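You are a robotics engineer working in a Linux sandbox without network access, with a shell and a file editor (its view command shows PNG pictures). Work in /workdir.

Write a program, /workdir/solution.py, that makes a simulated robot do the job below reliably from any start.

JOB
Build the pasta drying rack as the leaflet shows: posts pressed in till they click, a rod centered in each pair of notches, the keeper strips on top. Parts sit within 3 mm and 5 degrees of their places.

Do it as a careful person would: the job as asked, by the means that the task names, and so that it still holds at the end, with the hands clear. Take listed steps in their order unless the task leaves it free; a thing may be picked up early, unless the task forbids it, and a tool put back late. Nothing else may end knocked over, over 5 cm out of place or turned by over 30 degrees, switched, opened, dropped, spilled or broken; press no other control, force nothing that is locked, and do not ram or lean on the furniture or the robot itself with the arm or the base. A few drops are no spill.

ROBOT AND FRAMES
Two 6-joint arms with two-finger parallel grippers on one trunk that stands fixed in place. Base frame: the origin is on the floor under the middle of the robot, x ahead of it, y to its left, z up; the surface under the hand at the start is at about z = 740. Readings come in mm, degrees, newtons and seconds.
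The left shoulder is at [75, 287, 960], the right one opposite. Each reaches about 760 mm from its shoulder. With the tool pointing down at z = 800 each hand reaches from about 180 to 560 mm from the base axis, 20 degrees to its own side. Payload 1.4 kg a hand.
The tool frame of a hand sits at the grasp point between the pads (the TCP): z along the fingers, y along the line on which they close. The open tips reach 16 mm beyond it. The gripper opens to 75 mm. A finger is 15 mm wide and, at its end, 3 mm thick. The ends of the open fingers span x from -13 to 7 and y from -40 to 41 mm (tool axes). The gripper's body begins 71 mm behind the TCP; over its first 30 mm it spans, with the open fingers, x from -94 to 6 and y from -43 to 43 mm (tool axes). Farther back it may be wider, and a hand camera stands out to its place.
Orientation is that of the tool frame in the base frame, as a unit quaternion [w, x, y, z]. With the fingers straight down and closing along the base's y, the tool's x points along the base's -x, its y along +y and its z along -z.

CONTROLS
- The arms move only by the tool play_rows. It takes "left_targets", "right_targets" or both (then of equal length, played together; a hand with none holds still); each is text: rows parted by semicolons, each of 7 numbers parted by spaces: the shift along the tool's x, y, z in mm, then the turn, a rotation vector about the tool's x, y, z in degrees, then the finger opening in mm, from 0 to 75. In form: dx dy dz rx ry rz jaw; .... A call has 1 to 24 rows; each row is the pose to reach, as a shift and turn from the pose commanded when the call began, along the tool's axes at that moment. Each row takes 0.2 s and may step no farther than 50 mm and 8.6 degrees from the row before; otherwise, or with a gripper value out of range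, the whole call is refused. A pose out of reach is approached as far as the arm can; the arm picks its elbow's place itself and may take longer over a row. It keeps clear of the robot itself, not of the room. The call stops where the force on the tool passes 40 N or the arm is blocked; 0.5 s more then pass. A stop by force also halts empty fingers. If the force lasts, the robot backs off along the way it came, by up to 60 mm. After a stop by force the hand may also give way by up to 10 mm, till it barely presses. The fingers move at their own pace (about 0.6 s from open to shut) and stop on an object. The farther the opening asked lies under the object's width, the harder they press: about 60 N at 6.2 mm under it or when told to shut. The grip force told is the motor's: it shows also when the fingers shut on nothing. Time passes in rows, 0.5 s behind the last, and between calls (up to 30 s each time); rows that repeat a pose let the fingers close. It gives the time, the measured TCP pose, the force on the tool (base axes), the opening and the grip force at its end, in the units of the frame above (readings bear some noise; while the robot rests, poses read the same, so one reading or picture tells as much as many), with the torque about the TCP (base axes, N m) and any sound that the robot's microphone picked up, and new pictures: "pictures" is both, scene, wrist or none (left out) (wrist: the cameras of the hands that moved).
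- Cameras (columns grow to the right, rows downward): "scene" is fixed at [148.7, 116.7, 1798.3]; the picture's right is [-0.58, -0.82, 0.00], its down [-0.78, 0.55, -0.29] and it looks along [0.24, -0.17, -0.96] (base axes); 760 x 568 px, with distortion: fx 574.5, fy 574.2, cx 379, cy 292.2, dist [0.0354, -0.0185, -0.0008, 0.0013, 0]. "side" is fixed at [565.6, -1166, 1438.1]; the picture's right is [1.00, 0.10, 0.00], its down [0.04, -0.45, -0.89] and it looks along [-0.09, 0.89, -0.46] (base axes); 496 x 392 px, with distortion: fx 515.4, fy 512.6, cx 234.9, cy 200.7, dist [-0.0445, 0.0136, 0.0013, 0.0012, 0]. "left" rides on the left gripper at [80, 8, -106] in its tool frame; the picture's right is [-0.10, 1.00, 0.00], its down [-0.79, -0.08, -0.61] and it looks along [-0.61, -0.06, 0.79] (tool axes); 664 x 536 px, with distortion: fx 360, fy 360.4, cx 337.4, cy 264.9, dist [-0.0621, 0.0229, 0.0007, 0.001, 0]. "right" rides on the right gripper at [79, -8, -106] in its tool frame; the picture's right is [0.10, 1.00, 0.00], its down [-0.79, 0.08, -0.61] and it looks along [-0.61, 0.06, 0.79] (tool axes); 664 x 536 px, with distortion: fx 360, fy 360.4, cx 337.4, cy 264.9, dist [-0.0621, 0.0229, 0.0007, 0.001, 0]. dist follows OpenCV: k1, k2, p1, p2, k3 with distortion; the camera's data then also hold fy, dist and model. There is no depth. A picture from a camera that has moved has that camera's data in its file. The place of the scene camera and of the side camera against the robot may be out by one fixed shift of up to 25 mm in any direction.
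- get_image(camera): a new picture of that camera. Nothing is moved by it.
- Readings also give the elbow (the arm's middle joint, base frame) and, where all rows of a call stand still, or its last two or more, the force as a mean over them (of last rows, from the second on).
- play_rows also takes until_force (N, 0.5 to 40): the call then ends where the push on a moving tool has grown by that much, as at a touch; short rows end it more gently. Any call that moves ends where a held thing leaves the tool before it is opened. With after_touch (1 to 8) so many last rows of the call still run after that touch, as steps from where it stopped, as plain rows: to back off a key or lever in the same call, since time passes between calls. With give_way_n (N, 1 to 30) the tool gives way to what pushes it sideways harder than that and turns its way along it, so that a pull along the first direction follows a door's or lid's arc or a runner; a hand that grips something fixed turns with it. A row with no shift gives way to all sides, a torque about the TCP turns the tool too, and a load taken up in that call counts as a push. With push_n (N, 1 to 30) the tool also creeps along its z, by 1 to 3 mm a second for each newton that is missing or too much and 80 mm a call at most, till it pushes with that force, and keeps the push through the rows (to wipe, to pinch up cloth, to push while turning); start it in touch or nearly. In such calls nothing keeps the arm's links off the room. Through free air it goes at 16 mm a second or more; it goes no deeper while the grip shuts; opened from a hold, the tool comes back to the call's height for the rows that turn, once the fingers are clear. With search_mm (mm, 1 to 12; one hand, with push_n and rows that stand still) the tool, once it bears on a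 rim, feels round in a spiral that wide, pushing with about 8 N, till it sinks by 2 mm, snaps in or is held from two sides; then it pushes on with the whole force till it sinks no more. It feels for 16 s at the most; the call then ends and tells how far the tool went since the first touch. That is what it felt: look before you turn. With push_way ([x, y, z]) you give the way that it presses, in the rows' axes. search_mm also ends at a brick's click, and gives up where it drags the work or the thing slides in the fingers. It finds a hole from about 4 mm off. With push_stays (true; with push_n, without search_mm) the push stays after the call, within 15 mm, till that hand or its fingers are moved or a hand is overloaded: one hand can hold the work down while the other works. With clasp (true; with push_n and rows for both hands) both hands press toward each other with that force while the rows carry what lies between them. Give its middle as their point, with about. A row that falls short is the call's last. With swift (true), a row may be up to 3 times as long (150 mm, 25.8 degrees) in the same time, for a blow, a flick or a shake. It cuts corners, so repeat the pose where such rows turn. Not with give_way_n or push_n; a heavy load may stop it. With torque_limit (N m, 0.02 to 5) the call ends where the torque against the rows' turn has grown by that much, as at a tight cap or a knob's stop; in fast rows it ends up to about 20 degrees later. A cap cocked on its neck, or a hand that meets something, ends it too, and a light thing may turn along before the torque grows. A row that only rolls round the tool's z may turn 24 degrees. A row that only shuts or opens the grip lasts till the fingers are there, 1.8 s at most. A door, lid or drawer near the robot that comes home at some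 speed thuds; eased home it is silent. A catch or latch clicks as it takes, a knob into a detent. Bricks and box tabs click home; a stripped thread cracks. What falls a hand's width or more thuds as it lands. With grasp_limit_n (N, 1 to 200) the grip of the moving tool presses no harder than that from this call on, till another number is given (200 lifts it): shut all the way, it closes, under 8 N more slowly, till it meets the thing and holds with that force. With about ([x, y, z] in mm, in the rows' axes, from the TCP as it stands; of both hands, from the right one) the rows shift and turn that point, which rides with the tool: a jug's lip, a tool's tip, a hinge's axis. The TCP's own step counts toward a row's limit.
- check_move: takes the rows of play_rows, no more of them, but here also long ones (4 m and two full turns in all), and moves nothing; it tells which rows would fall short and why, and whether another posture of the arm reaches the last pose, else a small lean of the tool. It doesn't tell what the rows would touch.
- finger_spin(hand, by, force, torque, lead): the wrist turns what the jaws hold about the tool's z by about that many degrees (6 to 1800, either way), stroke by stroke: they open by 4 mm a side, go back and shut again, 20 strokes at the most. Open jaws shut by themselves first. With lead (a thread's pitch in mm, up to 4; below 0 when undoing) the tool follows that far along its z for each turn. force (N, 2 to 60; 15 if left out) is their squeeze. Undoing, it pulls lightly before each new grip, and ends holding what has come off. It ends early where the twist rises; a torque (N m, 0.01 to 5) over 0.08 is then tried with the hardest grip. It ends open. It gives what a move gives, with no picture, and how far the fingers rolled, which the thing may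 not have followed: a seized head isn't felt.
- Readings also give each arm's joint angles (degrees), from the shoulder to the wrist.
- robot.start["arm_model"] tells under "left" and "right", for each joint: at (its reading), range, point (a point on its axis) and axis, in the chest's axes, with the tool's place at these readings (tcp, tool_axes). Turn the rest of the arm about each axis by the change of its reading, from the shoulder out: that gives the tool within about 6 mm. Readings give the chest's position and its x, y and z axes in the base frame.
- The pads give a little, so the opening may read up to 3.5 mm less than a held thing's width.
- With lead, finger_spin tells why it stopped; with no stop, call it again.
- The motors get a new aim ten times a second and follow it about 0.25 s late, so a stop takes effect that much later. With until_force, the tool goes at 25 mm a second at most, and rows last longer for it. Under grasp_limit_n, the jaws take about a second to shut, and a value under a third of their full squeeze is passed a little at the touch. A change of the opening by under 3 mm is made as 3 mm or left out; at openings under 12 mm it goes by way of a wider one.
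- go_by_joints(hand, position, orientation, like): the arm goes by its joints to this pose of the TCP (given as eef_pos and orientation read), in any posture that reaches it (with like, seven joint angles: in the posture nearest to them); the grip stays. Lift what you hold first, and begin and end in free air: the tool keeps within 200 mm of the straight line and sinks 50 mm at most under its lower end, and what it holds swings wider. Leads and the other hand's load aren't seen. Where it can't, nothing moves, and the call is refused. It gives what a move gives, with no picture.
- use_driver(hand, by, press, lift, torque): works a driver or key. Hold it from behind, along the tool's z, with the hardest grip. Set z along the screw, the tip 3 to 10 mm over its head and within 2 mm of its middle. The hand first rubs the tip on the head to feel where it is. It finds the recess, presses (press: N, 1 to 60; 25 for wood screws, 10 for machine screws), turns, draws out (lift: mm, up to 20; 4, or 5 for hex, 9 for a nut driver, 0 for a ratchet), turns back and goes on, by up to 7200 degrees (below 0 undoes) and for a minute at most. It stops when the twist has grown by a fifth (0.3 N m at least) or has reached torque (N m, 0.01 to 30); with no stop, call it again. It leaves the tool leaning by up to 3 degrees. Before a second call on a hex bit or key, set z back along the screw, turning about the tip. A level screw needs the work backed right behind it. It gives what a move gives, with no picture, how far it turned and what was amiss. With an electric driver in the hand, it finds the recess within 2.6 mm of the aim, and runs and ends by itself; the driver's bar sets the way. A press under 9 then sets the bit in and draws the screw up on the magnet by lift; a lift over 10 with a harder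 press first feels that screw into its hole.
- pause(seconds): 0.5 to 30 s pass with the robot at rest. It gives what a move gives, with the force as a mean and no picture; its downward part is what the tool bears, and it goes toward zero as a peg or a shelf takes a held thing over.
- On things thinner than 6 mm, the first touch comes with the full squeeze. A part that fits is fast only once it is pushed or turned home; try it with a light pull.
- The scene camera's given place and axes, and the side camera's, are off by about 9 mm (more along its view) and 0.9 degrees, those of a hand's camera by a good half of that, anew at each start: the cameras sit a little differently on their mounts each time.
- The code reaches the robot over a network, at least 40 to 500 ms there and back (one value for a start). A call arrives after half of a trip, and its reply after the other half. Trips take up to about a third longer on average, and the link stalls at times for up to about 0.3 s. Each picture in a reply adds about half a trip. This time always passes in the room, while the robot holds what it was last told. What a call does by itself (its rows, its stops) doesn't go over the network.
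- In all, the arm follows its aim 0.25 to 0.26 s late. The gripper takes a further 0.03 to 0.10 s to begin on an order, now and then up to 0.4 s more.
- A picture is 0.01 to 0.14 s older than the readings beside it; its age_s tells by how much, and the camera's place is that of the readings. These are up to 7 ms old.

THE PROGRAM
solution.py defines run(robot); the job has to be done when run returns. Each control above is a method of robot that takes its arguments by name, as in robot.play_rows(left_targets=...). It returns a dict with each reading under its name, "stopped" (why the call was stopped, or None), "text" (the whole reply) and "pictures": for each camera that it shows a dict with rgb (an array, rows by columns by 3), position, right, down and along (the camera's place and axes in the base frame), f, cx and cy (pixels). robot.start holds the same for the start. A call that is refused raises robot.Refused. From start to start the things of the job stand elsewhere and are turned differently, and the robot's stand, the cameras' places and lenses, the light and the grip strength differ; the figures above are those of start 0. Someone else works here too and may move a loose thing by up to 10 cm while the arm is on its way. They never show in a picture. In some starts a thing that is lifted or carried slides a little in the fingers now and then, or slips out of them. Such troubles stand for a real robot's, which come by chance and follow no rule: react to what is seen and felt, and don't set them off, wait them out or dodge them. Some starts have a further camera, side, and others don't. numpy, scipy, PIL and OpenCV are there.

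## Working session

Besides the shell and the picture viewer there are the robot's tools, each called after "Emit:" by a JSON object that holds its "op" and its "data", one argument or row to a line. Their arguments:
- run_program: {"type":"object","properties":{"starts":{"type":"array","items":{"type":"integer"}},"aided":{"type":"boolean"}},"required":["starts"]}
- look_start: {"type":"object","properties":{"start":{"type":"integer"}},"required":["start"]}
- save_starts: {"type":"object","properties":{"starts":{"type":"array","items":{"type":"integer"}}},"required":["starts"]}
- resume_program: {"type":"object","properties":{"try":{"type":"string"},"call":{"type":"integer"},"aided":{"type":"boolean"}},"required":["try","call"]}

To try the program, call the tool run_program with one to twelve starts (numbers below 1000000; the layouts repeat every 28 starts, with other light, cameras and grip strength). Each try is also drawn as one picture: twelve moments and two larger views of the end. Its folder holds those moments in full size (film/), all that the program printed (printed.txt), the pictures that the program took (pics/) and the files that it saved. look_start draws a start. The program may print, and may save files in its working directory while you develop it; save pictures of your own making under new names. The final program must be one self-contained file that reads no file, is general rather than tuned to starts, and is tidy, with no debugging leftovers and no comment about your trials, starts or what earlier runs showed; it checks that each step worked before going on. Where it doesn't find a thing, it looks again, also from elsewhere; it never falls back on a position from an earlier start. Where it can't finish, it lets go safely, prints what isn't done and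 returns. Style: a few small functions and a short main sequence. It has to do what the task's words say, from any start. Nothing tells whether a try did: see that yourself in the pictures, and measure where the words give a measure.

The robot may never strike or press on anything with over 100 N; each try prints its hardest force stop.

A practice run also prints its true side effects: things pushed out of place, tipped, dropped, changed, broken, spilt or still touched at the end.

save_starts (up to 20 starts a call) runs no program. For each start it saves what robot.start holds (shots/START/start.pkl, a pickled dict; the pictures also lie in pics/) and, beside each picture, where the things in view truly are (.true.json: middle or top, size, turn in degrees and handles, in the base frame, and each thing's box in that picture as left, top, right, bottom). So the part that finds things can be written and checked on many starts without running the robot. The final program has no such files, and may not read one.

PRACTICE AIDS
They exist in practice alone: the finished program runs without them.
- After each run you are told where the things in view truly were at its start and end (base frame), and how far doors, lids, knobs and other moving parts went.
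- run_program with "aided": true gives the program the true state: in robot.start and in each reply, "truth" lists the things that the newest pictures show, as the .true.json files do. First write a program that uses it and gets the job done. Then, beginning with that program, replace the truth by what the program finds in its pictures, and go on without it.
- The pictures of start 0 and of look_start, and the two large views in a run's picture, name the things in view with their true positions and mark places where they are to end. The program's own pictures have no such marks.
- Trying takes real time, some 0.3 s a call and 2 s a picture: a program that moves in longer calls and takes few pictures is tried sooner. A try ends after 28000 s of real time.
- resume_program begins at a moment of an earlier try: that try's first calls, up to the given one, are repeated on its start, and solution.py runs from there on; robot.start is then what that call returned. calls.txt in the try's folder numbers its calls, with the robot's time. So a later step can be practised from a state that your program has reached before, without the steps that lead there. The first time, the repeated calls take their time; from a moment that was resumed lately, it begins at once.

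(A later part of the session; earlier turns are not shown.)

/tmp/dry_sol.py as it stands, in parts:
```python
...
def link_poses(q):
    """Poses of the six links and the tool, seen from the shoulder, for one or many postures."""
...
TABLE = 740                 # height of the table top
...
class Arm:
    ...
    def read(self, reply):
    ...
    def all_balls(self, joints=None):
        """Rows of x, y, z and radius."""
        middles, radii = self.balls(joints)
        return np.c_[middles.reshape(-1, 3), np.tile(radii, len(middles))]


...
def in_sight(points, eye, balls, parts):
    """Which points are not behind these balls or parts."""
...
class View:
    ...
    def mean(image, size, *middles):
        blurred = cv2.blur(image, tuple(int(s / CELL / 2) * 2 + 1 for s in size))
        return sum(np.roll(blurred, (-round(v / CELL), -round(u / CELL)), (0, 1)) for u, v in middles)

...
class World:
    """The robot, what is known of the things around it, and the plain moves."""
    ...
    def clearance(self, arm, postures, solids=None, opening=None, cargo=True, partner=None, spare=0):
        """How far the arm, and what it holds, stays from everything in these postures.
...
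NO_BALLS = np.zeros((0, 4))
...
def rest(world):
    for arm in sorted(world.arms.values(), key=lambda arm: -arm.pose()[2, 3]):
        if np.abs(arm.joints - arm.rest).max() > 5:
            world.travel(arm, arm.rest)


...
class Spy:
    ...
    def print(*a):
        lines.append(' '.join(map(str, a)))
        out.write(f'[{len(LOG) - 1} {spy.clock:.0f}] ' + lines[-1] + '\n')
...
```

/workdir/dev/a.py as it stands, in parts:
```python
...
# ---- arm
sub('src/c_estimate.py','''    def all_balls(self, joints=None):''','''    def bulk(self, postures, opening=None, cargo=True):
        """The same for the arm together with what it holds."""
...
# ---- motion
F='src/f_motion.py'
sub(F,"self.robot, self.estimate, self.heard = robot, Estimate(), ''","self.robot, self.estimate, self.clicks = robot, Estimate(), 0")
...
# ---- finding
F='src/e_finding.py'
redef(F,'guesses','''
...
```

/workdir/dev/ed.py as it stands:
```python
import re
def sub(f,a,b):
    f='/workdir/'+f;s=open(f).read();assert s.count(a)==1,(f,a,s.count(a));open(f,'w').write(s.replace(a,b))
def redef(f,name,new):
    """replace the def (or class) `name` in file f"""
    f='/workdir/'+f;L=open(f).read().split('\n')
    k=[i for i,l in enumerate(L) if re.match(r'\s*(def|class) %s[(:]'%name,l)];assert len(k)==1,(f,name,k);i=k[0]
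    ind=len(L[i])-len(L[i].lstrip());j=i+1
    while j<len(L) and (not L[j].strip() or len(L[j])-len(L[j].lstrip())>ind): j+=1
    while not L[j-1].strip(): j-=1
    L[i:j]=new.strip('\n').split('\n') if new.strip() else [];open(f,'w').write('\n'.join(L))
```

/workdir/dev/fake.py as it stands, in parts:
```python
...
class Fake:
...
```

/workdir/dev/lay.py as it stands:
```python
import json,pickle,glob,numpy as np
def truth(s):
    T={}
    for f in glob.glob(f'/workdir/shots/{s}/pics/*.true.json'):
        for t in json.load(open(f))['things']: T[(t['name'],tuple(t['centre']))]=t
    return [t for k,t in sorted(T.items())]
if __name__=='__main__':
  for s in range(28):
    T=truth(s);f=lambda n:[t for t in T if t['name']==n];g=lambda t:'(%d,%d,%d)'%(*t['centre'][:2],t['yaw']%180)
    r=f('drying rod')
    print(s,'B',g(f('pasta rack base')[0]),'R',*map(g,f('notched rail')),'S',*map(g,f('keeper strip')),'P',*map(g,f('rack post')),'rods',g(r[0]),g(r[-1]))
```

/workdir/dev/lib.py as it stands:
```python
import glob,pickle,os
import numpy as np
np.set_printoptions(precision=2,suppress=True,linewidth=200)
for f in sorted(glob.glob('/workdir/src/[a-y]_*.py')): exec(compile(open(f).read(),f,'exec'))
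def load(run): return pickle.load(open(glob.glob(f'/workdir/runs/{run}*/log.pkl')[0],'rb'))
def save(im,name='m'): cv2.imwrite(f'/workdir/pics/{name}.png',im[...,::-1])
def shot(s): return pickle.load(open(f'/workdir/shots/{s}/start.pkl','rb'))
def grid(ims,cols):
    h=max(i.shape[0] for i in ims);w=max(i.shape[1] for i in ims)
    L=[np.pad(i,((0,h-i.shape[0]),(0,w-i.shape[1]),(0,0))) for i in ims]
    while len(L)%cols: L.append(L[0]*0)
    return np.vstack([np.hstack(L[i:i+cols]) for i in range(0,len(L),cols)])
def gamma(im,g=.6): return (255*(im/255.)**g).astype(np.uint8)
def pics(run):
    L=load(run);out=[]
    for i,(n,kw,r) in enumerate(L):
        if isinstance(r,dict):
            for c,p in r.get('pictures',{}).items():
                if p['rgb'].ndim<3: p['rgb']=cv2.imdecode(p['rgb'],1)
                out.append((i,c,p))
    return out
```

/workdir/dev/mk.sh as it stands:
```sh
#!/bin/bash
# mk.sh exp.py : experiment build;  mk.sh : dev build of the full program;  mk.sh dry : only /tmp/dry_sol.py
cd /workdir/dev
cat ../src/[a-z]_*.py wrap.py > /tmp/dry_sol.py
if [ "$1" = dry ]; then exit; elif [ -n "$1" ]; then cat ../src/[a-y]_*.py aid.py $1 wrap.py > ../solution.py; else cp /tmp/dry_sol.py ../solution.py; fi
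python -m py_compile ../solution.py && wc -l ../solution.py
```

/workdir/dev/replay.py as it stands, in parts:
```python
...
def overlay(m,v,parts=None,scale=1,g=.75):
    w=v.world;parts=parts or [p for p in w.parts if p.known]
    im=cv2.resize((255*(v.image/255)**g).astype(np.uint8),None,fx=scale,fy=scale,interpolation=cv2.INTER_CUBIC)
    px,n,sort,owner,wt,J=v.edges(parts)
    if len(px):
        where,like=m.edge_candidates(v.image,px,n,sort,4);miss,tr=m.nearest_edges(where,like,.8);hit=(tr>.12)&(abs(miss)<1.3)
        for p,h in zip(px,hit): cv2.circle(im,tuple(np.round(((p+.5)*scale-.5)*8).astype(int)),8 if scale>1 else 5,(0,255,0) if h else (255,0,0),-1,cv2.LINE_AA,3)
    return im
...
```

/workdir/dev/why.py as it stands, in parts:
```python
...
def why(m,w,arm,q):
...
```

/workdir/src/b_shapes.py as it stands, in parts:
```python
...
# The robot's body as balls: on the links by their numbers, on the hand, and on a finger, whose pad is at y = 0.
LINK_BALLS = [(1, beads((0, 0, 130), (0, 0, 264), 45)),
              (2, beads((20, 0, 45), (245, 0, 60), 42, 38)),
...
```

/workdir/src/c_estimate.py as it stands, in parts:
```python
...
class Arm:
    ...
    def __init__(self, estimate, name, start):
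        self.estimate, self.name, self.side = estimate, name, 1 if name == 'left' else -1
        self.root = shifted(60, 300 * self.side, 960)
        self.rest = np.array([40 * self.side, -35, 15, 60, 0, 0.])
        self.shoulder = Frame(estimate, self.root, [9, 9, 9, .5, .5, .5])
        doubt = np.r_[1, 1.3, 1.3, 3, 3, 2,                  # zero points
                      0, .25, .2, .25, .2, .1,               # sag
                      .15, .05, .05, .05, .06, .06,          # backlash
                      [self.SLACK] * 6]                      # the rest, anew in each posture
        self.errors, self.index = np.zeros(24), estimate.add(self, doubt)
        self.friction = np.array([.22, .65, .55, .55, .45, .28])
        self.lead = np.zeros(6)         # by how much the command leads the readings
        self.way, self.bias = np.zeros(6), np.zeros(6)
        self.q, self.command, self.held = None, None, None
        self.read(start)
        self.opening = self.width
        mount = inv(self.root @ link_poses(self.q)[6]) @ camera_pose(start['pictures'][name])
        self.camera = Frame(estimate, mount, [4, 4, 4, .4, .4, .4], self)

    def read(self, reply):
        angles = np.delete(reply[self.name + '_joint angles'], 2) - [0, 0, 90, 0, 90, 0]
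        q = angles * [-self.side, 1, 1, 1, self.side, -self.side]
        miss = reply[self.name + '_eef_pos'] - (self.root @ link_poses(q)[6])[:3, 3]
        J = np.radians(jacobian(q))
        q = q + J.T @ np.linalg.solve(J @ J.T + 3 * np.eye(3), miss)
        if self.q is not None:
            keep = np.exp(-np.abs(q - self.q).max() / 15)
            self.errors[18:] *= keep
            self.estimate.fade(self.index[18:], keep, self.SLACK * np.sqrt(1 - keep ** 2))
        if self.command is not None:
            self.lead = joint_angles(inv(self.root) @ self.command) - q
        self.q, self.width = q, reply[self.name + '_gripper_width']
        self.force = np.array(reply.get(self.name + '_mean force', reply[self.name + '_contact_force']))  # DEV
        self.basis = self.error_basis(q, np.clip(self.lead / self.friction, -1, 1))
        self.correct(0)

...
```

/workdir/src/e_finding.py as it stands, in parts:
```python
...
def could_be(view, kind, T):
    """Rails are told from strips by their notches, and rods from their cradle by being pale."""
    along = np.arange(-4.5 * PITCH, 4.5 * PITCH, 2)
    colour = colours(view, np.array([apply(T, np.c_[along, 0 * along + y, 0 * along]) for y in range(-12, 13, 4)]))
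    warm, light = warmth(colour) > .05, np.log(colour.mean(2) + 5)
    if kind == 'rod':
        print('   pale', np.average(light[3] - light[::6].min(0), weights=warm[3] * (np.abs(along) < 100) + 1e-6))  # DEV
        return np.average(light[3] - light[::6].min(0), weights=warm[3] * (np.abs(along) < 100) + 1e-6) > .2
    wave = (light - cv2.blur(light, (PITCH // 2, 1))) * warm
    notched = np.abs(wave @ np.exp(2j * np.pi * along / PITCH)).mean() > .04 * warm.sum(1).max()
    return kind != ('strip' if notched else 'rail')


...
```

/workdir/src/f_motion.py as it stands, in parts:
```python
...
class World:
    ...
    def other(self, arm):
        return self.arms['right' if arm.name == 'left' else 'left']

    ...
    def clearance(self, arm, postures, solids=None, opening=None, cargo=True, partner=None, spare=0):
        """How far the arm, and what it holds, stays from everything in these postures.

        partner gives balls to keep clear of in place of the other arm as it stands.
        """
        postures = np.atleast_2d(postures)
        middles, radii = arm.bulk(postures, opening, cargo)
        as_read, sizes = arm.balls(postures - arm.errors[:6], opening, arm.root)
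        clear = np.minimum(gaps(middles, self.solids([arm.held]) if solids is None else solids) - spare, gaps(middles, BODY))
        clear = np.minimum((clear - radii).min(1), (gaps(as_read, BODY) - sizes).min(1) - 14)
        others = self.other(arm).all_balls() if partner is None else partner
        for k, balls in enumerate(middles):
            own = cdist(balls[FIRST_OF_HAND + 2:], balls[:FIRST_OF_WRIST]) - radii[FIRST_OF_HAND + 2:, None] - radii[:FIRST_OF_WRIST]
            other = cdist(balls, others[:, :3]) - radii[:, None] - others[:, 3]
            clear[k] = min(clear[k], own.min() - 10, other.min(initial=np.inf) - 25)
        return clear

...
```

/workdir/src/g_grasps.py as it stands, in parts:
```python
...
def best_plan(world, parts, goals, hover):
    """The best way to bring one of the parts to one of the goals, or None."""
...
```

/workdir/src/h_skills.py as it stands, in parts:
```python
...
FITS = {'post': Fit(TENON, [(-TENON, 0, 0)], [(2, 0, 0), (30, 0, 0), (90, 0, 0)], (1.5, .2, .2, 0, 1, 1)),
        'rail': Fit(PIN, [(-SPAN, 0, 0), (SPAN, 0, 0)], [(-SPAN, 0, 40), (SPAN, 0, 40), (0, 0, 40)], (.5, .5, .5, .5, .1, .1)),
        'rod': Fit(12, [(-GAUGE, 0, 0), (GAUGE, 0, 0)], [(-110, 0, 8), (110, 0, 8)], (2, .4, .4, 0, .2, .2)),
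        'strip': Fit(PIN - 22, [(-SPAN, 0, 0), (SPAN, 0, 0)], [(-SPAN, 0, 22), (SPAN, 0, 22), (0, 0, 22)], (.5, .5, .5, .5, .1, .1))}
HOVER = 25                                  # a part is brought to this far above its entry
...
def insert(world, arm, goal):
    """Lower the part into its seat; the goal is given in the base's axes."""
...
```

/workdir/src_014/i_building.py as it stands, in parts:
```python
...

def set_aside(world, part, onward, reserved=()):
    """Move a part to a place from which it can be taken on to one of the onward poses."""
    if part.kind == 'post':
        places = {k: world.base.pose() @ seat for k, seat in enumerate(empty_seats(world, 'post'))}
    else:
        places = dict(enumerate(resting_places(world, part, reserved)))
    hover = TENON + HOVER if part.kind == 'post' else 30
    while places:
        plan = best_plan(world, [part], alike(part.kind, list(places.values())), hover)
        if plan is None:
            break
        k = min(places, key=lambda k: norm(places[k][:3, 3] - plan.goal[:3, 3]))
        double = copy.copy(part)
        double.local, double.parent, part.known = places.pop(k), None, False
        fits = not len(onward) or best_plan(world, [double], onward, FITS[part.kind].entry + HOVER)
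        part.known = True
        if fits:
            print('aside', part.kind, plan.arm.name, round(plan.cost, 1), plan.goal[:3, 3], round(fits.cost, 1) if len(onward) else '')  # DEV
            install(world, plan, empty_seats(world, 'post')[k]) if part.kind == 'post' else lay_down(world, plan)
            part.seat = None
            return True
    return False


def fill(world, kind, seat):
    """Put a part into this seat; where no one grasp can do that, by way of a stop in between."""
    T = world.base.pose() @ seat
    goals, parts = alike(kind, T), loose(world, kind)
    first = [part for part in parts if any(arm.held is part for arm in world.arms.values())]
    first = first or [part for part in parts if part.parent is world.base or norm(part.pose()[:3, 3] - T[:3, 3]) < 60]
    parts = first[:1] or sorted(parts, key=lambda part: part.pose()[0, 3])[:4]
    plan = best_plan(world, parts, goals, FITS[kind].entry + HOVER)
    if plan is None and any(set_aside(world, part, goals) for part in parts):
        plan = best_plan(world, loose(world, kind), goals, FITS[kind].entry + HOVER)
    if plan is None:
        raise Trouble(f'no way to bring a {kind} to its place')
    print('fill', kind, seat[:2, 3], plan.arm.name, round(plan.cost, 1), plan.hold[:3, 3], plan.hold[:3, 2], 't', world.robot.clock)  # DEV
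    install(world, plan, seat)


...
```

View /workdir/pics/m.png

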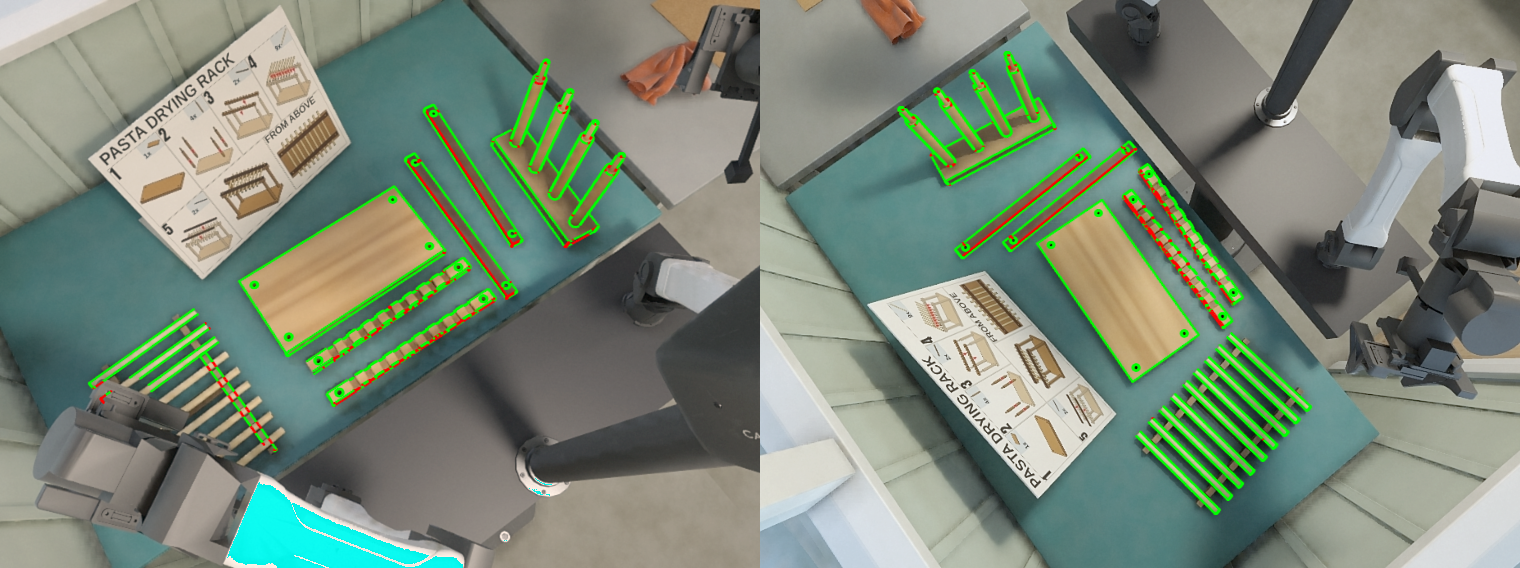

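```bash
cd /workdir/dev; export OMP_NUM_THREADS=1 OPENBLAS_NUM_THREADS=1; cat > /tmp/rest.py <<'E'
import sys,json;sys.path.insert(0,'/workdir/dev')
from fake import *
C=np.array([json.load(open(f))['position'] for f in glob.glob('/workdir/shots/*/pics/000_scene.json')+glob.glob('/workdir/runs/014*/pics/000_scene.json')])
print(C[np.argsort(C[:,0])].round().astype(int).tolist())
w=World(Fake(0));P=np.array([(x,y,755) for x in range(170,660,20) for y in range(-560,661,20)],float)
for arm in w.arms.values():
  R=[]
  for sw in(0,20,40,60,80,100):
    for lift in(-35,-50,-65,-80):
      for bend in(-20,0,15,30,45,60):
        for pitch in(20,45,70):
          q=np.array([sw*arm.side,lift,bend,pitch,0,0.]);B=arm.all_balls(q)
          c=w.clearance(arm,q,opening=75,partner=NO_BALLS)[0]
          if c<25 or (np.abs(B[:,1])+B[:,3]).max()>545: continue
          h=np.array([1-in_sight(P,e,B,[]).mean() for e in C])
          T=(arm.root@link_poses(q)[6])[:3,3]
          R.append((round(h.mean(),3),round(h.max(),3),q.tolist(),T.round().tolist(),round(c),round((B[:,0]-B[:,3]).min()),round((np.abs(B[:,1])+B[:,3]).max())))
  for r in sorted(R)[:14]: print(arm.name,*r)
  print([r for r in R if r[2][:3]==[40*arm.side,-35,15]])
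  B=arm.all_balls(arm.rest);h=np.array([1-in_sight(P,e,B,[]).mean() for e in C]);print('now',h.mean(),h.max(),(np.abs(B[:,1])+B[:,3]).max(),(arm.root@link_poses(arm.rest)[6])[:3,3])
E
python /tmp/rest.py
```

```text
[[25, 22, 1448], [31, -82, 1831], [58, 258, 1793], [94, 52, 1788], [128, 36, 1808], [145, -81, 1788], [148, 58, 1898], [149, 117, 1798], [151, 183, 1805], [154, -166, 1767], [155, 10, 1865], [160, 57, 1804], [165, -9, 1822], [173, 14, 1905], [186, -89, 1789], [187, -49, 1816], [194, 132, 1880], [203, -41, 1802], [203, -40, 1831], [208, -129, 1788], [208, -129, 1788], [208, 141, 1819], [208, 141, 1819], [214, 19, 1831], [216, 310, 1793], [225, 96, 1831], [235, -17, 1814], [251, 271, 1804], [290, 141, 1861], [391, 74, 1853], [444, 236, 1853], [481, 227, 1845], [482, 106, 1830], [502, 70, 1899], [556, 135, 1885], [586, 44, 1828], [610, 192, 1784], [652, -47, 1808]]
[]
now 0.019745331069609517 0.10838709677419356 499.41913761880744 [ 239.31  450.46 1128.26]
[]
now 0.0012903225806451622 0.015483870967741953 499.41913761880744 [ 239.31 -450.46 1128.26]
```

View /workdir/start0/pics/000_side.png

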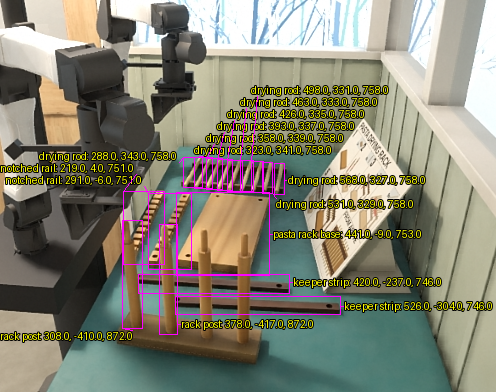

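```bash
cd /workdir/dev; export OMP_NUM_THREADS=1 OPENBLAS_NUM_THREADS=1; sed -i 's/if c<25 or/if c<20 or/; s/opening=75,partner=NO_BALLS)\[0\]/opening=75,partner=NO_BALLS)[0]/' /tmp/rest.py; cat >> /tmp/rest.py <<'E'
import why,lib
print(w.clearance(arm,arm.rest,opening=75,partner=NO_BALLS),why.why(lib,w,arm,arm.rest))
for l in (-50,-65,-80): q=np.array([-20,l,15,45,0,0.]);print(w.clearance(arm,q,opening=75,partner=NO_BALLS),why.why(lib,w,arm,q))
E
python /tmp/rest.py | tail -n +2
```

```text
[]
now 0.019745331069609517 0.10838709677419356 499.41913761880744 [ 239.31  450.46 1128.26]
[]
now 0.0012903225806451622 0.015483870967741953 499.41913761880744 [ 239.31 -450.46 1128.26]
[17.77] body:20(0) own:49(0) table:281(0)
[3.18] body:5(0) own:49(0) table:259(0)
[-3.29] body:-1(0) own:49(0) table:230(0)
[1.03] body:3(0) own:49(0) table:198(0)
```

```bash
cd /workdir/dev; export OMP_NUM_THREADS=1 OPENBLAS_NUM_THREADS=1; sed -i 's/beads((0, 0, 130), (0, 0, 264), 45)/beads((0, 0, 155), (0, 0, 264), 45)/' ../src/b_shapes.py; python /tmp/rest.py | tail -n +2
```

```text
left 0.0 0.0 [0.0, -80.0, -20.0, 20.0, 0.0, 0.0] [-197.0, 300.0, 1466.0] 26 -367 362
left 0.0 0.0 [0.0, -80.0, -20.0, 45.0, 0.0, 0.0] [-108.0, 300.0, 1408.0] 26 -327 362
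left 0.0 0.0 [0.0, -80.0, -20.0, 70.0, 0.0, 0.0] [-52.0, 300.0, 1319.0] 26 -320 362
left 0.0 0.0 [0.0, -80.0, 0.0, 20.0, 0.0, 0.0] [-38.0, 300.0, 1444.0] 26 -263 362
left 0.0 0.0 [0.0, -80.0, 0.0, 45.0, 0.0, 0.0] [26.0, 300.0, 1359.0] 26 -263 362
left 0.0 0.0 [0.0, -80.0, 0.0, 70.0, 0.0, 0.0] [48.0, 300.0, 1256.0] 26 -263 362
left 0.0 0.0 [0.0, -80.0, 15.0, 20.0, 0.0, 0.0] [70.0, 300.0, 1392.0] 26 -254 362
left 0.0 0.0 [0.0, -65.0, -20.0, 20.0, 0.0, 0.0] [-56.0, 300.0, 1520.0] 22 -260 362
left 0.0 0.0 [0.0, -65.0, -20.0, 45.0, 0.0, 0.0] [15.0, 300.0, 1442.0] 22 -244 362
left 0.0 0.0 [0.0, -65.0, -20.0, 70.0, 0.0, 0.0] [46.0, 300.0, 1341.0] 22 -244 362
left 0.0 0.0 [20.0, -80.0, -20.0, 20.0, 0.0, 0.0] [-181.0, 212.0, 1466.0] 26 -343 300
left 0.0 0.0 [20.0, -80.0, -20.0, 45.0, 0.0, 0.0] [-98.0, 243.0, 1408.0] 26 -306 300
left 0.0 0.0 [20.0, -80.0, -20.0, 70.0, 0.0, 0.0] [-45.0, 262.0, 1319.0] 26 -299 305
left 0.0 0.0 [20.0, -80.0, 0.0, 20.0, 0.0, 0.0] [-32.0, 266.0, 1444.0] 26 -246 314
[(np.float64(0.018), np.float64(0.114), [40.0, -35.0, 15.0, 45.0, 0.0, 0.0], [273.0, 478.0, 1175.0], 40, -86, 520), (np.float64(0.022), np.float64(0.103), [40.0, -35.0, 15.0, 70.0, 0.0, 0.0], [212.0, 428.0, 1104.0], 40, -86, 488)]
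now 0.019745331069609517 0.10838709677419356 499.41913761880744 [ 239.31  450.46 1128.26]
right 0.0 0.0 [-60.0, -50.0, 15.0, 20.0, 0.0, 0.0] [174.0, -497.0, 1339.0] 27 -78 531
right 0.0 0.0 [-60.0, -35.0, -20.0, 20.0, 0.0, 0.0] [151.0, -458.0, 1513.0] 40 -60 490
right 0.0 0.0 [-60.0, -35.0, -20.0, 45.0, 0.0, 0.0] [162.0, -477.0, 1410.0] 40 -60 511
right 0.0 0.0 [-40.0, -80.0, -20.0, 20.0, 0.0, 0.0] [-137.0, -135.0, 1466.0] 26 -276 260
right 0.0 0.0 [-40.0, -80.0, -20.0, 45.0, 0.0, 0.0] [-69.0, -192.0, 1408.0] 26 -246 260
right 0.0 0.0 [-40.0, -80.0, -20.0, 70.0, 0.0, 0.0] [-25.0, -228.0, 1319.0] 26 -240 269
right 0.0 0.0 [-40.0, -80.0, 0.0, 20.0, 0.0, 0.0] [-15.0, -237.0, 1444.0] 26 -197 275
right 0.0 0.0 [-40.0, -80.0, 0.0, 45.0, 0.0, 0.0] [34.0, -278.0, 1359.0] 26 -197 318
right 0.0 0.0 [-40.0, -80.0, 0.0, 70.0, 0.0, 0.0] [51.0, -292.0, 1256.0] 26 -197 333
right 0.0 0.0 [-40.0, -65.0, -20.0, 20.0, 0.0, 0.0] [-29.0, -225.0, 1520.0] 22 -194 268
right 0.0 0.0 [-40.0, -65.0, -20.0, 45.0, 0.0, 0.0] [25.0, -271.0, 1442.0] 22 -183 311
right 0.0 0.0 [-40.0, -65.0, -20.0, 70.0, 0.0, 0.0] [49.0, -291.0, 1341.0] 22 -183 332
right 0.0 0.0 [-40.0, -35.0, -20.0, 20.0, 0.0, 0.0] [199.0, -417.0, 1513.0] 40 -102 457
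right 0.0 0.0 [-40.0, -35.0, -20.0, 45.0, 0.0, 0.0] [216.0, -431.0, 1410.0] 40 -102 472
[(np.float64(0.001), np.float64(0.014), [-40.0, -35.0, 15.0, 45.0, 0.0, 0.0], [273.0, -478.0, 1175.0], 40, -86, 520), (np.float64(0.003), np.float64(0.023), [-40.0, -35.0, 15.0, 70.0, 0.0, 0.0], [212.0, -428.0, 1104.0], 40, -86, 488)]
now 0.0012903225806451622 0.015483870967741953 499.41913761880744 [ 239.31 -450.46 1128.26]
[40.2] body:42(0) own:49(0) other:285(3)
[27.16] body:29(0) own:49(0) table:275(0)
[21.71] body:24(0) own:49(0) table:241(0)
[25.65] body:28(0) own:49(0) table:202(0)
```

```bash
cd /workdir/dev; export OMP_NUM_THREADS=1 OPENBLAS_NUM_THREADS=1; cat > /tmp/rest2.py <<'E'
exec(open('/tmp/rest.py').read().split('for arm in')[0].replace('print(C','(C'))
C=np.r_[C,C+[-60,60,0]]
for q in [(40,-35,15,60),(20,-60,15,70),(20,-70,20,70),(0,-70,20,70),(40,-70,20,70),(60,-60,15,70),(60,-70,20,70),(80,-70,20,70),(20,-75,25,70),(40,-75,25,70),(40,-60,10,70),(30,-65,10,70)]:
    o=''
    for arm in w.arms.values():
        Q=np.array([q[0]*arm.side,*q[1:],0,0.]);B=arm.all_balls(Q);h=np.array([1-in_sight(P,e,B,[]).mean() for e in C])
        o+=' %.3f %.3f'%(h.mean(),h.max())
    print(q,o,(B[:,:3]-B[:,3:]).min(0).round(),(B[:,:3]+B[:,3:]).max(0).round(),w.clearance(arm,Q,opening=75,partner=NO_BALLS))
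E
python /tmp/rest2.py
```

```text
(40, -35, 15, 60)  0.028 0.143 0.001 0.015 [ -86. -499. 1042.] [ 282. -171. 1354.] [40.2]
(20, -60, 15, 70)  0.013 0.065 0.005 0.041 [-195. -391.  992.] [ 203. -181. 1370.] [22.51]
(20, -70, 20, 70)  0.005 0.068 0.002 0.032 [-217. -379.  968.] [ 178. -173. 1347.] [21.99]
(0, -70, 20, 70)  0.007 0.095 0.003 0.037 [-232. -362.  968.] [ 171. -238. 1347.] [21.99]
(40, -70, 20, 70)  0.004 0.048 0.002 0.027 [-173. -402.  968.] [ 170.  -97. 1347.] [21.99]
(60, -60, 15, 70)  0.005 0.064 0.001 0.014 [ -95. -439.  992.] [ 164.  -62. 1370.] [8.01]
(60, -70, 20, 70)  0.003 0.068 0.001 0.019 [-107. -416.  968.] [ 150.  -42. 1347.] [-12.24]
(80, -70, 20, 70)  0.005 0.217 0.001 0.043 [ -25. -416.  968.] [ 132.  -12. 1347.] [-41.9]
(20, -75, 25, 70)  0.004 0.081 0.002 0.029 [-223. -377.  955.] [ 171. -170. 1325.] [23.34]
(40, -75, 25, 70)  0.003 0.061 0.001 0.025 [-179. -397.  955.] [ 165.  -93. 1325.] [23.34]
(40, -60, 10, 70)  0.007 0.058 0.002 0.026 [-158. -414.  992.] [ 185. -110. 1388.] [22.51]
(30, -65, 10, 70)  0.004 0.041 0.002 0.030 [-194. -389.  981.] [ 175. -136. 1384.] [21.71]
```

```bash
cd /workdir/dev; export OMP_NUM_THREADS=1 OPENBLAS_NUM_THREADS=1; python - <<'E'
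from ed import *
sub('src/c_estimate.py',"        self.rest = np.array([40 * self.side, -35, 15, 60, 0, 0.])\n","")
sub('src/c_estimate.py',"    def read(self, reply):",'''    @property
    def rest(self):
        """The posture drawn back from over the table; less so with a part in the hand."""
        return np.array([40 * self.side, -35, 15, 60, 0, 0.] if self.held else [25 * self.side, -68, 15, 70, 0, 0.])

    def read(self, reply):''')
sub('src/e_finding.py','''        print('   pale', np.average(light[3] - light[::6].min(0), weights=warm[3] * (np.abs(along) < 100) + 1e-6))  # DEV
        return np.average(light[3] - light[::6].min(0), weights=warm[3] * (np.abs(along) < 100) + 1e-6) > .2
''','''        pale = np.average(light[3] - light[::6].min(0), weights=warm[3] * (np.abs(along) < 100) + 1e-6)
        print('   pale', pale)  # DEV
        return pale > .6 or warm[::6].mean() > .6
''')
sub('dev/replay.py',"(255*(v.image/255)**g)","(255*np.minimum(v.image/255,1)**g)")
E
./mk.sh; (python dry.py 13 18 24 | cut -c1-300 > /tmp/d13.txt &  python dry.py 17 25 10 | cut -c1-300; wait; cat /tmp/d13.txt)
```

```text
1747 ../solution.py
Traceback (most recent call last):
  File "/workdir/dev/dry.py", line 42, in <module>
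    for n in [int(a) for a in sys.argv[1:] if a!='-v']: dry(n,v)
                                                        ~~~^^^^^
  File "/workdir/dev/dry.py", line 37, in dry
    m.real_run(m.Spy(f));res=log[-1]
    ~~~~~~~~~~^^^^^^^^^^
  File "/tmp/dry_sol.py", line 1693, in run
    survey(world)
    ~~~~~~^^^^^^^
  File "/tmp/dry_sol.py", line 1268, in survey
    rest(world)
    ~~~~^^^^^^^
  File "/tmp/dry_sol.py", line 1222, in rest
    world.travel(arm, arm.rest)
    ~~~~~~~~~~~~^^^^^^^^^^^^^^^
  File "/tmp/dry_sol.py", line 988, in travel
    self.follow({arm: np.vstack([self.paced(arm, a, b) for a, b in zip(way, way[1:])] + [goal])})
    ~~~~~~~~~~~^^^^^^^^^^^^^^^^^^^^^^^^^^^^^^^^^^^^^^^^^^^^^^^^^^^^^^^^^^^^^^^^^^^^^^^^^^^^^^^^^^
  File "/workdir/dev/dry.py", line 33, in fol
    g(w,ways,forces)
    ~^^^^^^^^^^^^^^^
  File "/tmp/dry_sol.py", line 973, in follow
    self.send({arm: [T for A, B, step in zip(poses, poses[1:], steps) for T in between(A, B, int(step) + 1)]
    ~~~~~~~~~^^^^^^^^^^^^^^^^^^^^^^^^^^^^^^^^^^^^^^^^^^^^^^^^^^^^^^^^^^^^^^^^^^^^^^^^^^^^^^^^^^^^^^^^^^^^^^^
               for arm, poses in commands.items()}, **options)
               ^^^^^^^^^^^^^^^^^^^^^^^^^^^^^^^^^^^^^^^^^^^^^^^
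  File "/tmp/dry_sol.py", line 944, in send
    reply = self.robot.play_rows(**rows, **options)
  File "/tmp/dry_sol.py", line 1717, in call
    r = getattr(self.r, name)(**kw)
  File "/workdir/dev/fake.py", line 25, in play_rows
    s.clock+=.2*len(R)+.8;return s.reply()
                                 ~~~~~~~^^
  File "/workdir/dev/fake.py", line 13, in reply
    q=joint_angles(shifted(-60,-300*g,-960)@s.T[h]);assert leeway(q)>-.5,q
                                                           ^^^^^^^^^^^^^
AssertionError: [-155.    -28.69   19.32  172.37    0.    180.  ]
Traceback (most recent call last):
  File "/workdir/dev/dry.py", line 42, in <module>
    for n in [int(a) for a in sys.argv[1:] if a!='-v']: dry(n,v)
                                                        ~~~^^^^^
  File "/workdir/dev/dry.py", line 37, in dry
    m.real_run(m.Spy(f));res=log[-1]
    ~~~~~~~~~~^^^^^^^^^^
  File "/tmp/dry_sol.py", line 1693, in run
    survey(world)
    ~~~~~~^^^^^^^
  File "/tmp/dry_sol.py", line 1268, in survey
    rest(world)
    ~~~~^^^^^^^
  File "/tmp/dry_sol.py", line 1222, in rest
    world.travel(arm, arm.rest)
    ~~~~~~~~~~~~^^^^^^^^^^^^^^^
  File "/tmp/dry_sol.py", line 988, in travel
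    self.follow({arm: np.vstack([self.paced(arm, a, b) for a, b in zip(way, way[1:])] + [goal])})
    ~~~~~~~~~~~^^^^^^^^^^^^^^^^^^^^^^^^^^^^^^^^^^^^^^^^^^^^^^^^^^^^^^^^^^^^^^^^^^^^^^^^^^^^^^^^^^
  File "/workdir/dev/dry.py", line 33, in fol
    g(w,ways,forces)
    ~^^^^^^^^^^^^^^^
  File "/tmp/dry_sol.py", line 973, in follow
    self.send({arm: [T for A, B, step in zip(poses, poses[1:], steps) for T in between(A, B, int(step) + 1)]
    ~~~~~~~~~^^^^^^^^^^^^^^^^^^^^^^^^^^^^^^^^^^^^^^^^^^^^^^^^^^^^^^^^^^^^^^^^^^^^^^^^^^^^^^^^^^^^^^^^^^^^^^^
  File "/tmp/dry_sol.py", line 944, in send
    reply = self.robot.play_rows(**rows, **options)
  File "/tmp/dry_sol.py", line 1717, in call
    r = getattr(self.r, name)(**kw)
  File "/workdir/dev/fake.py", line 25, in play_rows
    s.clock+=.2*len(R)+.8;return s.reply()
                                 ~~~~~~~^^
  File "/workdir/dev/fake.py", line 13, in reply
    q=joint_angles(shifted(-60,-300*g,-960)@s.T[h]);assert leeway(q)>-.5,q
                                                           ^^^^^^^^^^^^^
AssertionError: [-155.    -28.69   19.32  172.37    0.   -180.  ]
```

```bash
cd /workdir/dev; export OMP_NUM_THREADS=1 OPENBLAS_NUM_THREADS=1; cat > /tmp/rest2.py <<'E'
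exec(open('/tmp/rest.py').read().split('for arm in')[0].replace('print(C','(C'))
C=np.r_[C,C+[-60,60,0]];P=P[::3];R=[];arm=w.arms['left'];o=w.arms['right']
for q in itertools.product((0,20,40,60,75,90,100),(-50,-40,-30,-20,-10),(-10,10,25,40,55,70),(20,40,60,75)):
    Q=np.array([*q,0,0.]);r=link_poses(Q*[0,1,1,1,1,1])[4][0,3]
    if r<95: continue
    B=arm.all_balls(Q);c=w.clearance(arm,Q,opening=75,partner=o.all_balls(Q*[-1,1,1,1,1,1]))[0]
    if c<22 or (B[:,1]+B[:,3]).max()>540: continue
    h=np.array([1-in_sight(P,e,B,[]).mean() for e in C])
    R.append((round(h.mean(),3),round(h.max(),3),q,round(r),(B[:,:3]-B[:,3:]).min(0).round(),(B[:,:3]+B[:,3:]).max(0).round(),round(c)))
for r in sorted(R,key=lambda r:r[0]+r[1]/5)[:25]: print(*r)
E
python /tmp/rest2.py
```

```text
0.013 0.06 (60, -50, 40, 60) 96 [ -76.   97. 1004.] [ 208.  497. 1269.] 23
0.005 0.108 (75, -50, 40, 60) 96 [ -32.   79. 1004.] [ 168.  503. 1269.] 23
0.012 0.085 (60, -50, 40, 40) 113 [ -76.   97. 1015.] [ 223.  537. 1285.] 27
0.013 0.085 (60, -40, 25, 75) 108 [ -60.  125. 1034.] [ 208.  498. 1322.] 28
0.005 0.126 (75, -40, 25, 60) 124 [ -24.  110. 1034.] [ 177.  534. 1322.] 35
0.005 0.126 (75, -40, 25, 75) 108 [ -24.  110. 1034.] [ 169.  504. 1322.] 28
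0.011 0.106 (60, -40, 25, 60) 124 [ -60.  125. 1034.] [ 224.  525. 1322.] 35
0.008 0.13 (60, -40, 10, 60) 97 [ -60.  124. 1034.] [ 215.  523. 1391.] 35
0.01 0.122 (60, -30, 10, 75) 140 [ -41.  158. 1049.] [ 227.  530. 1367.] 46
0.015 0.099 (60, -30, 25, 75) 152 [ -41.  158. 1013.] [ 223.  524. 1308.] 28
0.005 0.149 (75, -40, 10, 60) 97 [ -24.  108. 1034.] [ 172.  537. 1391.] 35
0.005 0.149 (75, -30, -10, 75) 98 [ -15.  137. 1049.] [ 172.  528. 1438.] 46
0.008 0.162 (60, -30, -10, 75) 98 [ -45.  149. 1049.] [ 214.  515. 1438.] 46
0.004 0.184 (90, -50, 40, 60) 96 [  -2.   73. 1004.] [ 122.  497. 1269.] 23
0.005 0.191 (90, -30, 10, 75) 140 [  -2.  143. 1049.] [ 122.  535. 1367.] 46
0.029 0.075 (40, -50, 40, 60) 96 [-125.  138. 1004.] [ 245.  469. 1269.] 23
0.005 0.209 (90, -40, 25, 60) 124 [  -2.  105. 1034.] [ 122.  529. 1322.] 35
0.005 0.209 (90, -40, 25, 75) 108 [  -2.  105. 1034.] [ 122.  499. 1322.] 28
0.031 0.095 (40, -50, 40, 40) 113 [-125.  138. 1015.] [ 278.  492. 1285.] 27
0.023 0.139 (40, -40, 10, 60) 97 [-101.  158. 1034.] [ 266.  482. 1391.] 35
0.006 0.224 (90, -30, -10, 75) 98 [  -2.  132. 1049.] [ 122.  525. 1438.] 46
0.031 0.104 (40, -40, 25, 75) 108 [-100.  159. 1034.] [ 246.  470. 1322.] 28
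0.006 0.24 (100, -50, 40, 60) 96 [ -34.   76. 1004.] [ 137.  502. 1269.] 23
0.006 0.242 (90, -40, 10, 60) 97 [  -2.  103. 1034.] [ 122.  535. 1391.] 35
0.031 0.118 (40, -50, 40, 20) 121 [-125.  138. 1015.] [ 311.  520. 1317.] 27
```

```bash
cd /workdir/dev; export OMP_NUM_THREADS=1 OPENBLAS_NUM_THREADS=1; python - <<'E'
from ed import *
sub('src/c_estimate.py',"""        return np.array([40 * self.side, -35, 15, 60, 0, 0.] if self.held else [25 * self.side, -68, 15, 70, 0, 0.])
""","""        return np.array([40 * self.side, -35, 15, 60, 0, 0.]) if self.held else self.parked

    def out_of_view(self, eye):
        \"\"\"The folded posture that hides least of the table from this eye.\"\"\"
        table = np.array(list(itertools.product(range(170, 660, 20), range(-560, 661, 20), [TABLE])))
        postures = [np.array([swing * self.side, -45, 33, 60, 0, 0.]) for swing in (45, 55, 65, 75, 85)]
        return max(postures, key=lambda posture: in_sight(table, eye, self.all_balls(posture), []).sum())
""")
sub('src/c_estimate.py',"        self.opening = self.width\n","        self.opening, self.parked = self.width, self.out_of_view(start['pictures']['scene']['position'])\n")
sub('src/f_motion.py',"""        others = self.other(arm)""","""        clear = np.minimum(clear, link_poses(postures * [0, 1, 1, 1, 1, 1])[4, :, 0, 3] - 50)    # the wrist stays ahead of the shoulder
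        others = self.other(arm)""")
E
./mk.sh; cat > /tmp/rest2.py <<'E'
exec(open('/tmp/rest.py').read().split('for arm in')[0].replace('print(C','(C'))
C=np.r_[C,C+[-60,60,0]];arm=w.arms['left']
Q=[arm.out_of_view(e) for e in C];h=np.array([1-in_sight(P,e,arm.all_balls(q),[]).mean() for e,q in zip(C,Q)]);print(h.mean(),np.sort(h)[-5:],[q[0] for q in Q],w.clearance(arm,Q,opening=75,partner=NO_BALLS).min())
E
python /tmp/rest2.py;(python dry.py 13 18 24 | cut -c1-300 > /tmp/d13.txt &  python dry.py 17 25 10 | cut -c1-300; wait; cat /tmp/d13.txt)
```

```text
1754 ../solution.py
0.0016553480475381994 [0.01 0.01 0.02 0.04 0.04] [np.float64(75.0), np.float64(65.0), np.float64(75.0), np.float64(75.0), np.float64(45.0), np.float64(75.0), np.float64(85.0), np.float64(65.0), np.float64(65.0), np.float64(75.0), np.float64(75.0), np.float64(75.0), np.float64(85.0), np.float64(75.0), np.float64(85.0), np.float64(55.0), np.float64(85.0), np.float64(65.0), np.float64(85.0), np.float64(75.0), np.float64(75.0), np.float64(45.0), np.float64(75.0), np.float64(45.0), np.float64(45.0), np.float64(45.0), np.float64(65.0), np.float64(75.0), np.float64(75.0), np.float64(45.0), np.float64(85.0), np.float64(45.0), np.float64(85.0), np.float64(75.0), np.float64(65.0), np.float64(45.0), np.float64(75.0), np.float64(85.0), np.float64(85.0), np.float64(45.0), np.float64(85.0), np.float64(85.0), np.float64(45.0), np.float64(85.0), np.float64(85.0), np.float64(75.0), np.float64(75.0), np.float64(85.0), np.float64(85.0), np.float64(85.0), np.float64(75.0), np.float64(85.0), np.float64(85.0), np.float64(65.0), np.float64(85.0), np.float64(75.0), np.float64(85.0), np.float64(85.0), np.float64(85.0), np.float64(45.0), np.float64(75.0), np.float64(45.0), np.float64(45.0), np.float64(55.0), np.float64(75.0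), np.float64(85.0), np.float64(85.0), np.float64(45.0), np.float64(85.0), np.float64(45.0), np.float64(85.0), np.float64(85.0), np.float64(75.0), np.float64(45.0), np.float64(85.0), np.float64(85.0)] 30.81701390912916
   NOROUTE right ['fill', 'install', 'insert', 'travel'] [49. 51. -8. 70. 21. 41.] body:15(145) rail6:26(13) table:44(119) -> [  71.   16.  -10.   75.  -29. -110.] post5:24(144) post4:24(120) own:45(0)
17 The rack is built. cpu 48 sim 875 r1.7 r1.2 r2.6 r1.4 r4.7 r22.1 l1.9 l1.7 l1.4 l1.3 l1.4 l1.4 l1.4 l1.6 l2.0 r3.9 r2.2 | 0 aside []
25 The rack is built. cpu 34 sim 1010 l3.6 r1.1 r5.5 r2.2 l4.9 l4.8 l1.1 l1.0 l1.0 l1.0 l1.0 l1.1 l1.2 l1.4 l1.7 l5.4 r2.8 | 2 aside []
10 The rack is built. cpu 41 sim 1021 l3.1 r1.1 l3.7 r1.2 l6.9 l4.4 l1.0 l1.0 l1.1 l1.0 l1.1 l1.1 l1.2 l1.2 l1.2 l7.7 r2.8 | 2 aside []
13 The rack is built. cpu 43 sim 1044 l3.3 r1.0 l3.5 r1.2 l7.1 l4.3 l1.1 l1.0 l1.0 l1.1 l1.1 l1.1 l1.2 l1.3 l1.3 l7.6 r2.4 | 2 aside []
18 The rack is built. cpu 29 sim 1020 r4.3 r1.3 r2.4 r1.1 l6.6 l2.0 l2.0 l1.8 l1.5 l1.4 l1.3 l1.3 l1.3 l1.3 l1.6 r5.5 r1.8 | 3 aside []
   NOROUTE right ['persist', 'press', 'watch', 'travel'] [11. 37. 19.  8. 53. 47.] own:35(21) post4:39(47) body:57(0) -> [ 72.  39.  15. -24. -19. -73.] post3:38(45) body:40(77) other:42(13)
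24 The rack is built. cpu 47 sim 1043 l3.0 r1.1 r6.0 r1.1 l6.0 l3.8 l1.1 l1.0 l1.1 l1.2 l1.2 l1.3 l1.3 l1.4 l1.6 l6.8 r3.0 | 2 aside []
```

```bash
cd /workdir/dev; export OMP_NUM_THREADS=1 OPENBLAS_NUM_THREADS=1; python - <<'E'
from ed import *
sub('src/i_building.py','''def set_aside(world, part, onward, reserved=()):
    """Move a part to a place from which it can be taken on to one of the onward poses."""''','''def set_aside(world, part, onward, reserved=(), limit=np.inf):
    """Move a part to a place from which it can be taken on to one of the onward poses, at a cost within the limit."""''')
sub('src/i_building.py','''        fits = not len(onward) or best_plan(world, [double], onward, FITS[part.kind].entry + HOVER)
        part.known = True
        if fits:
''','''        fits = len(onward) and best_plan(world, [double], onward, FITS[part.kind].entry + HOVER)
        part.known = True
        if not len(onward) or fits and fits.cost < limit:
''')
sub('src/i_building.py','''    if plan is None and any(set_aside(world, part, goals) for part in parts):
''','''    cost = plan.cost if plan else np.inf
    if cost > 14 and any(set_aside(world, part, goals, limit=cost - 8) for part in parts):
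''')
sub('src/i_building.py',"where no one grasp can do that,","where no one grasp does that well,")
E
./mk.sh; python dry.py 17 -v | cut -c1-200 | grep "rail\|built"
```

```text
1755 ../solution.py
fill rail [  0. -62.] right 4.7 [8.28 0.   9.2 ] [ 0.64  0.   -0.77] t 357.1999999999999
aside rail left 12.6 [340.07 323.59 775.  ] 2.7
fill rail [ 0. 62.] left 2.7 [-10.42   0.     9.66] [-0.5   0.   -0.87] t 437.3999999999998
The rack is built.
17 The rack is built. cpu 40 sim 906 r1.7 r1.2 r2.6 r1.4 r4.7 l2.7 l1.9 l1.7 l1.4 l1.3 l1.4 l1.4 l1.4 l1.6 l2.0 r3.9 r2.2 | 1 aside []
```

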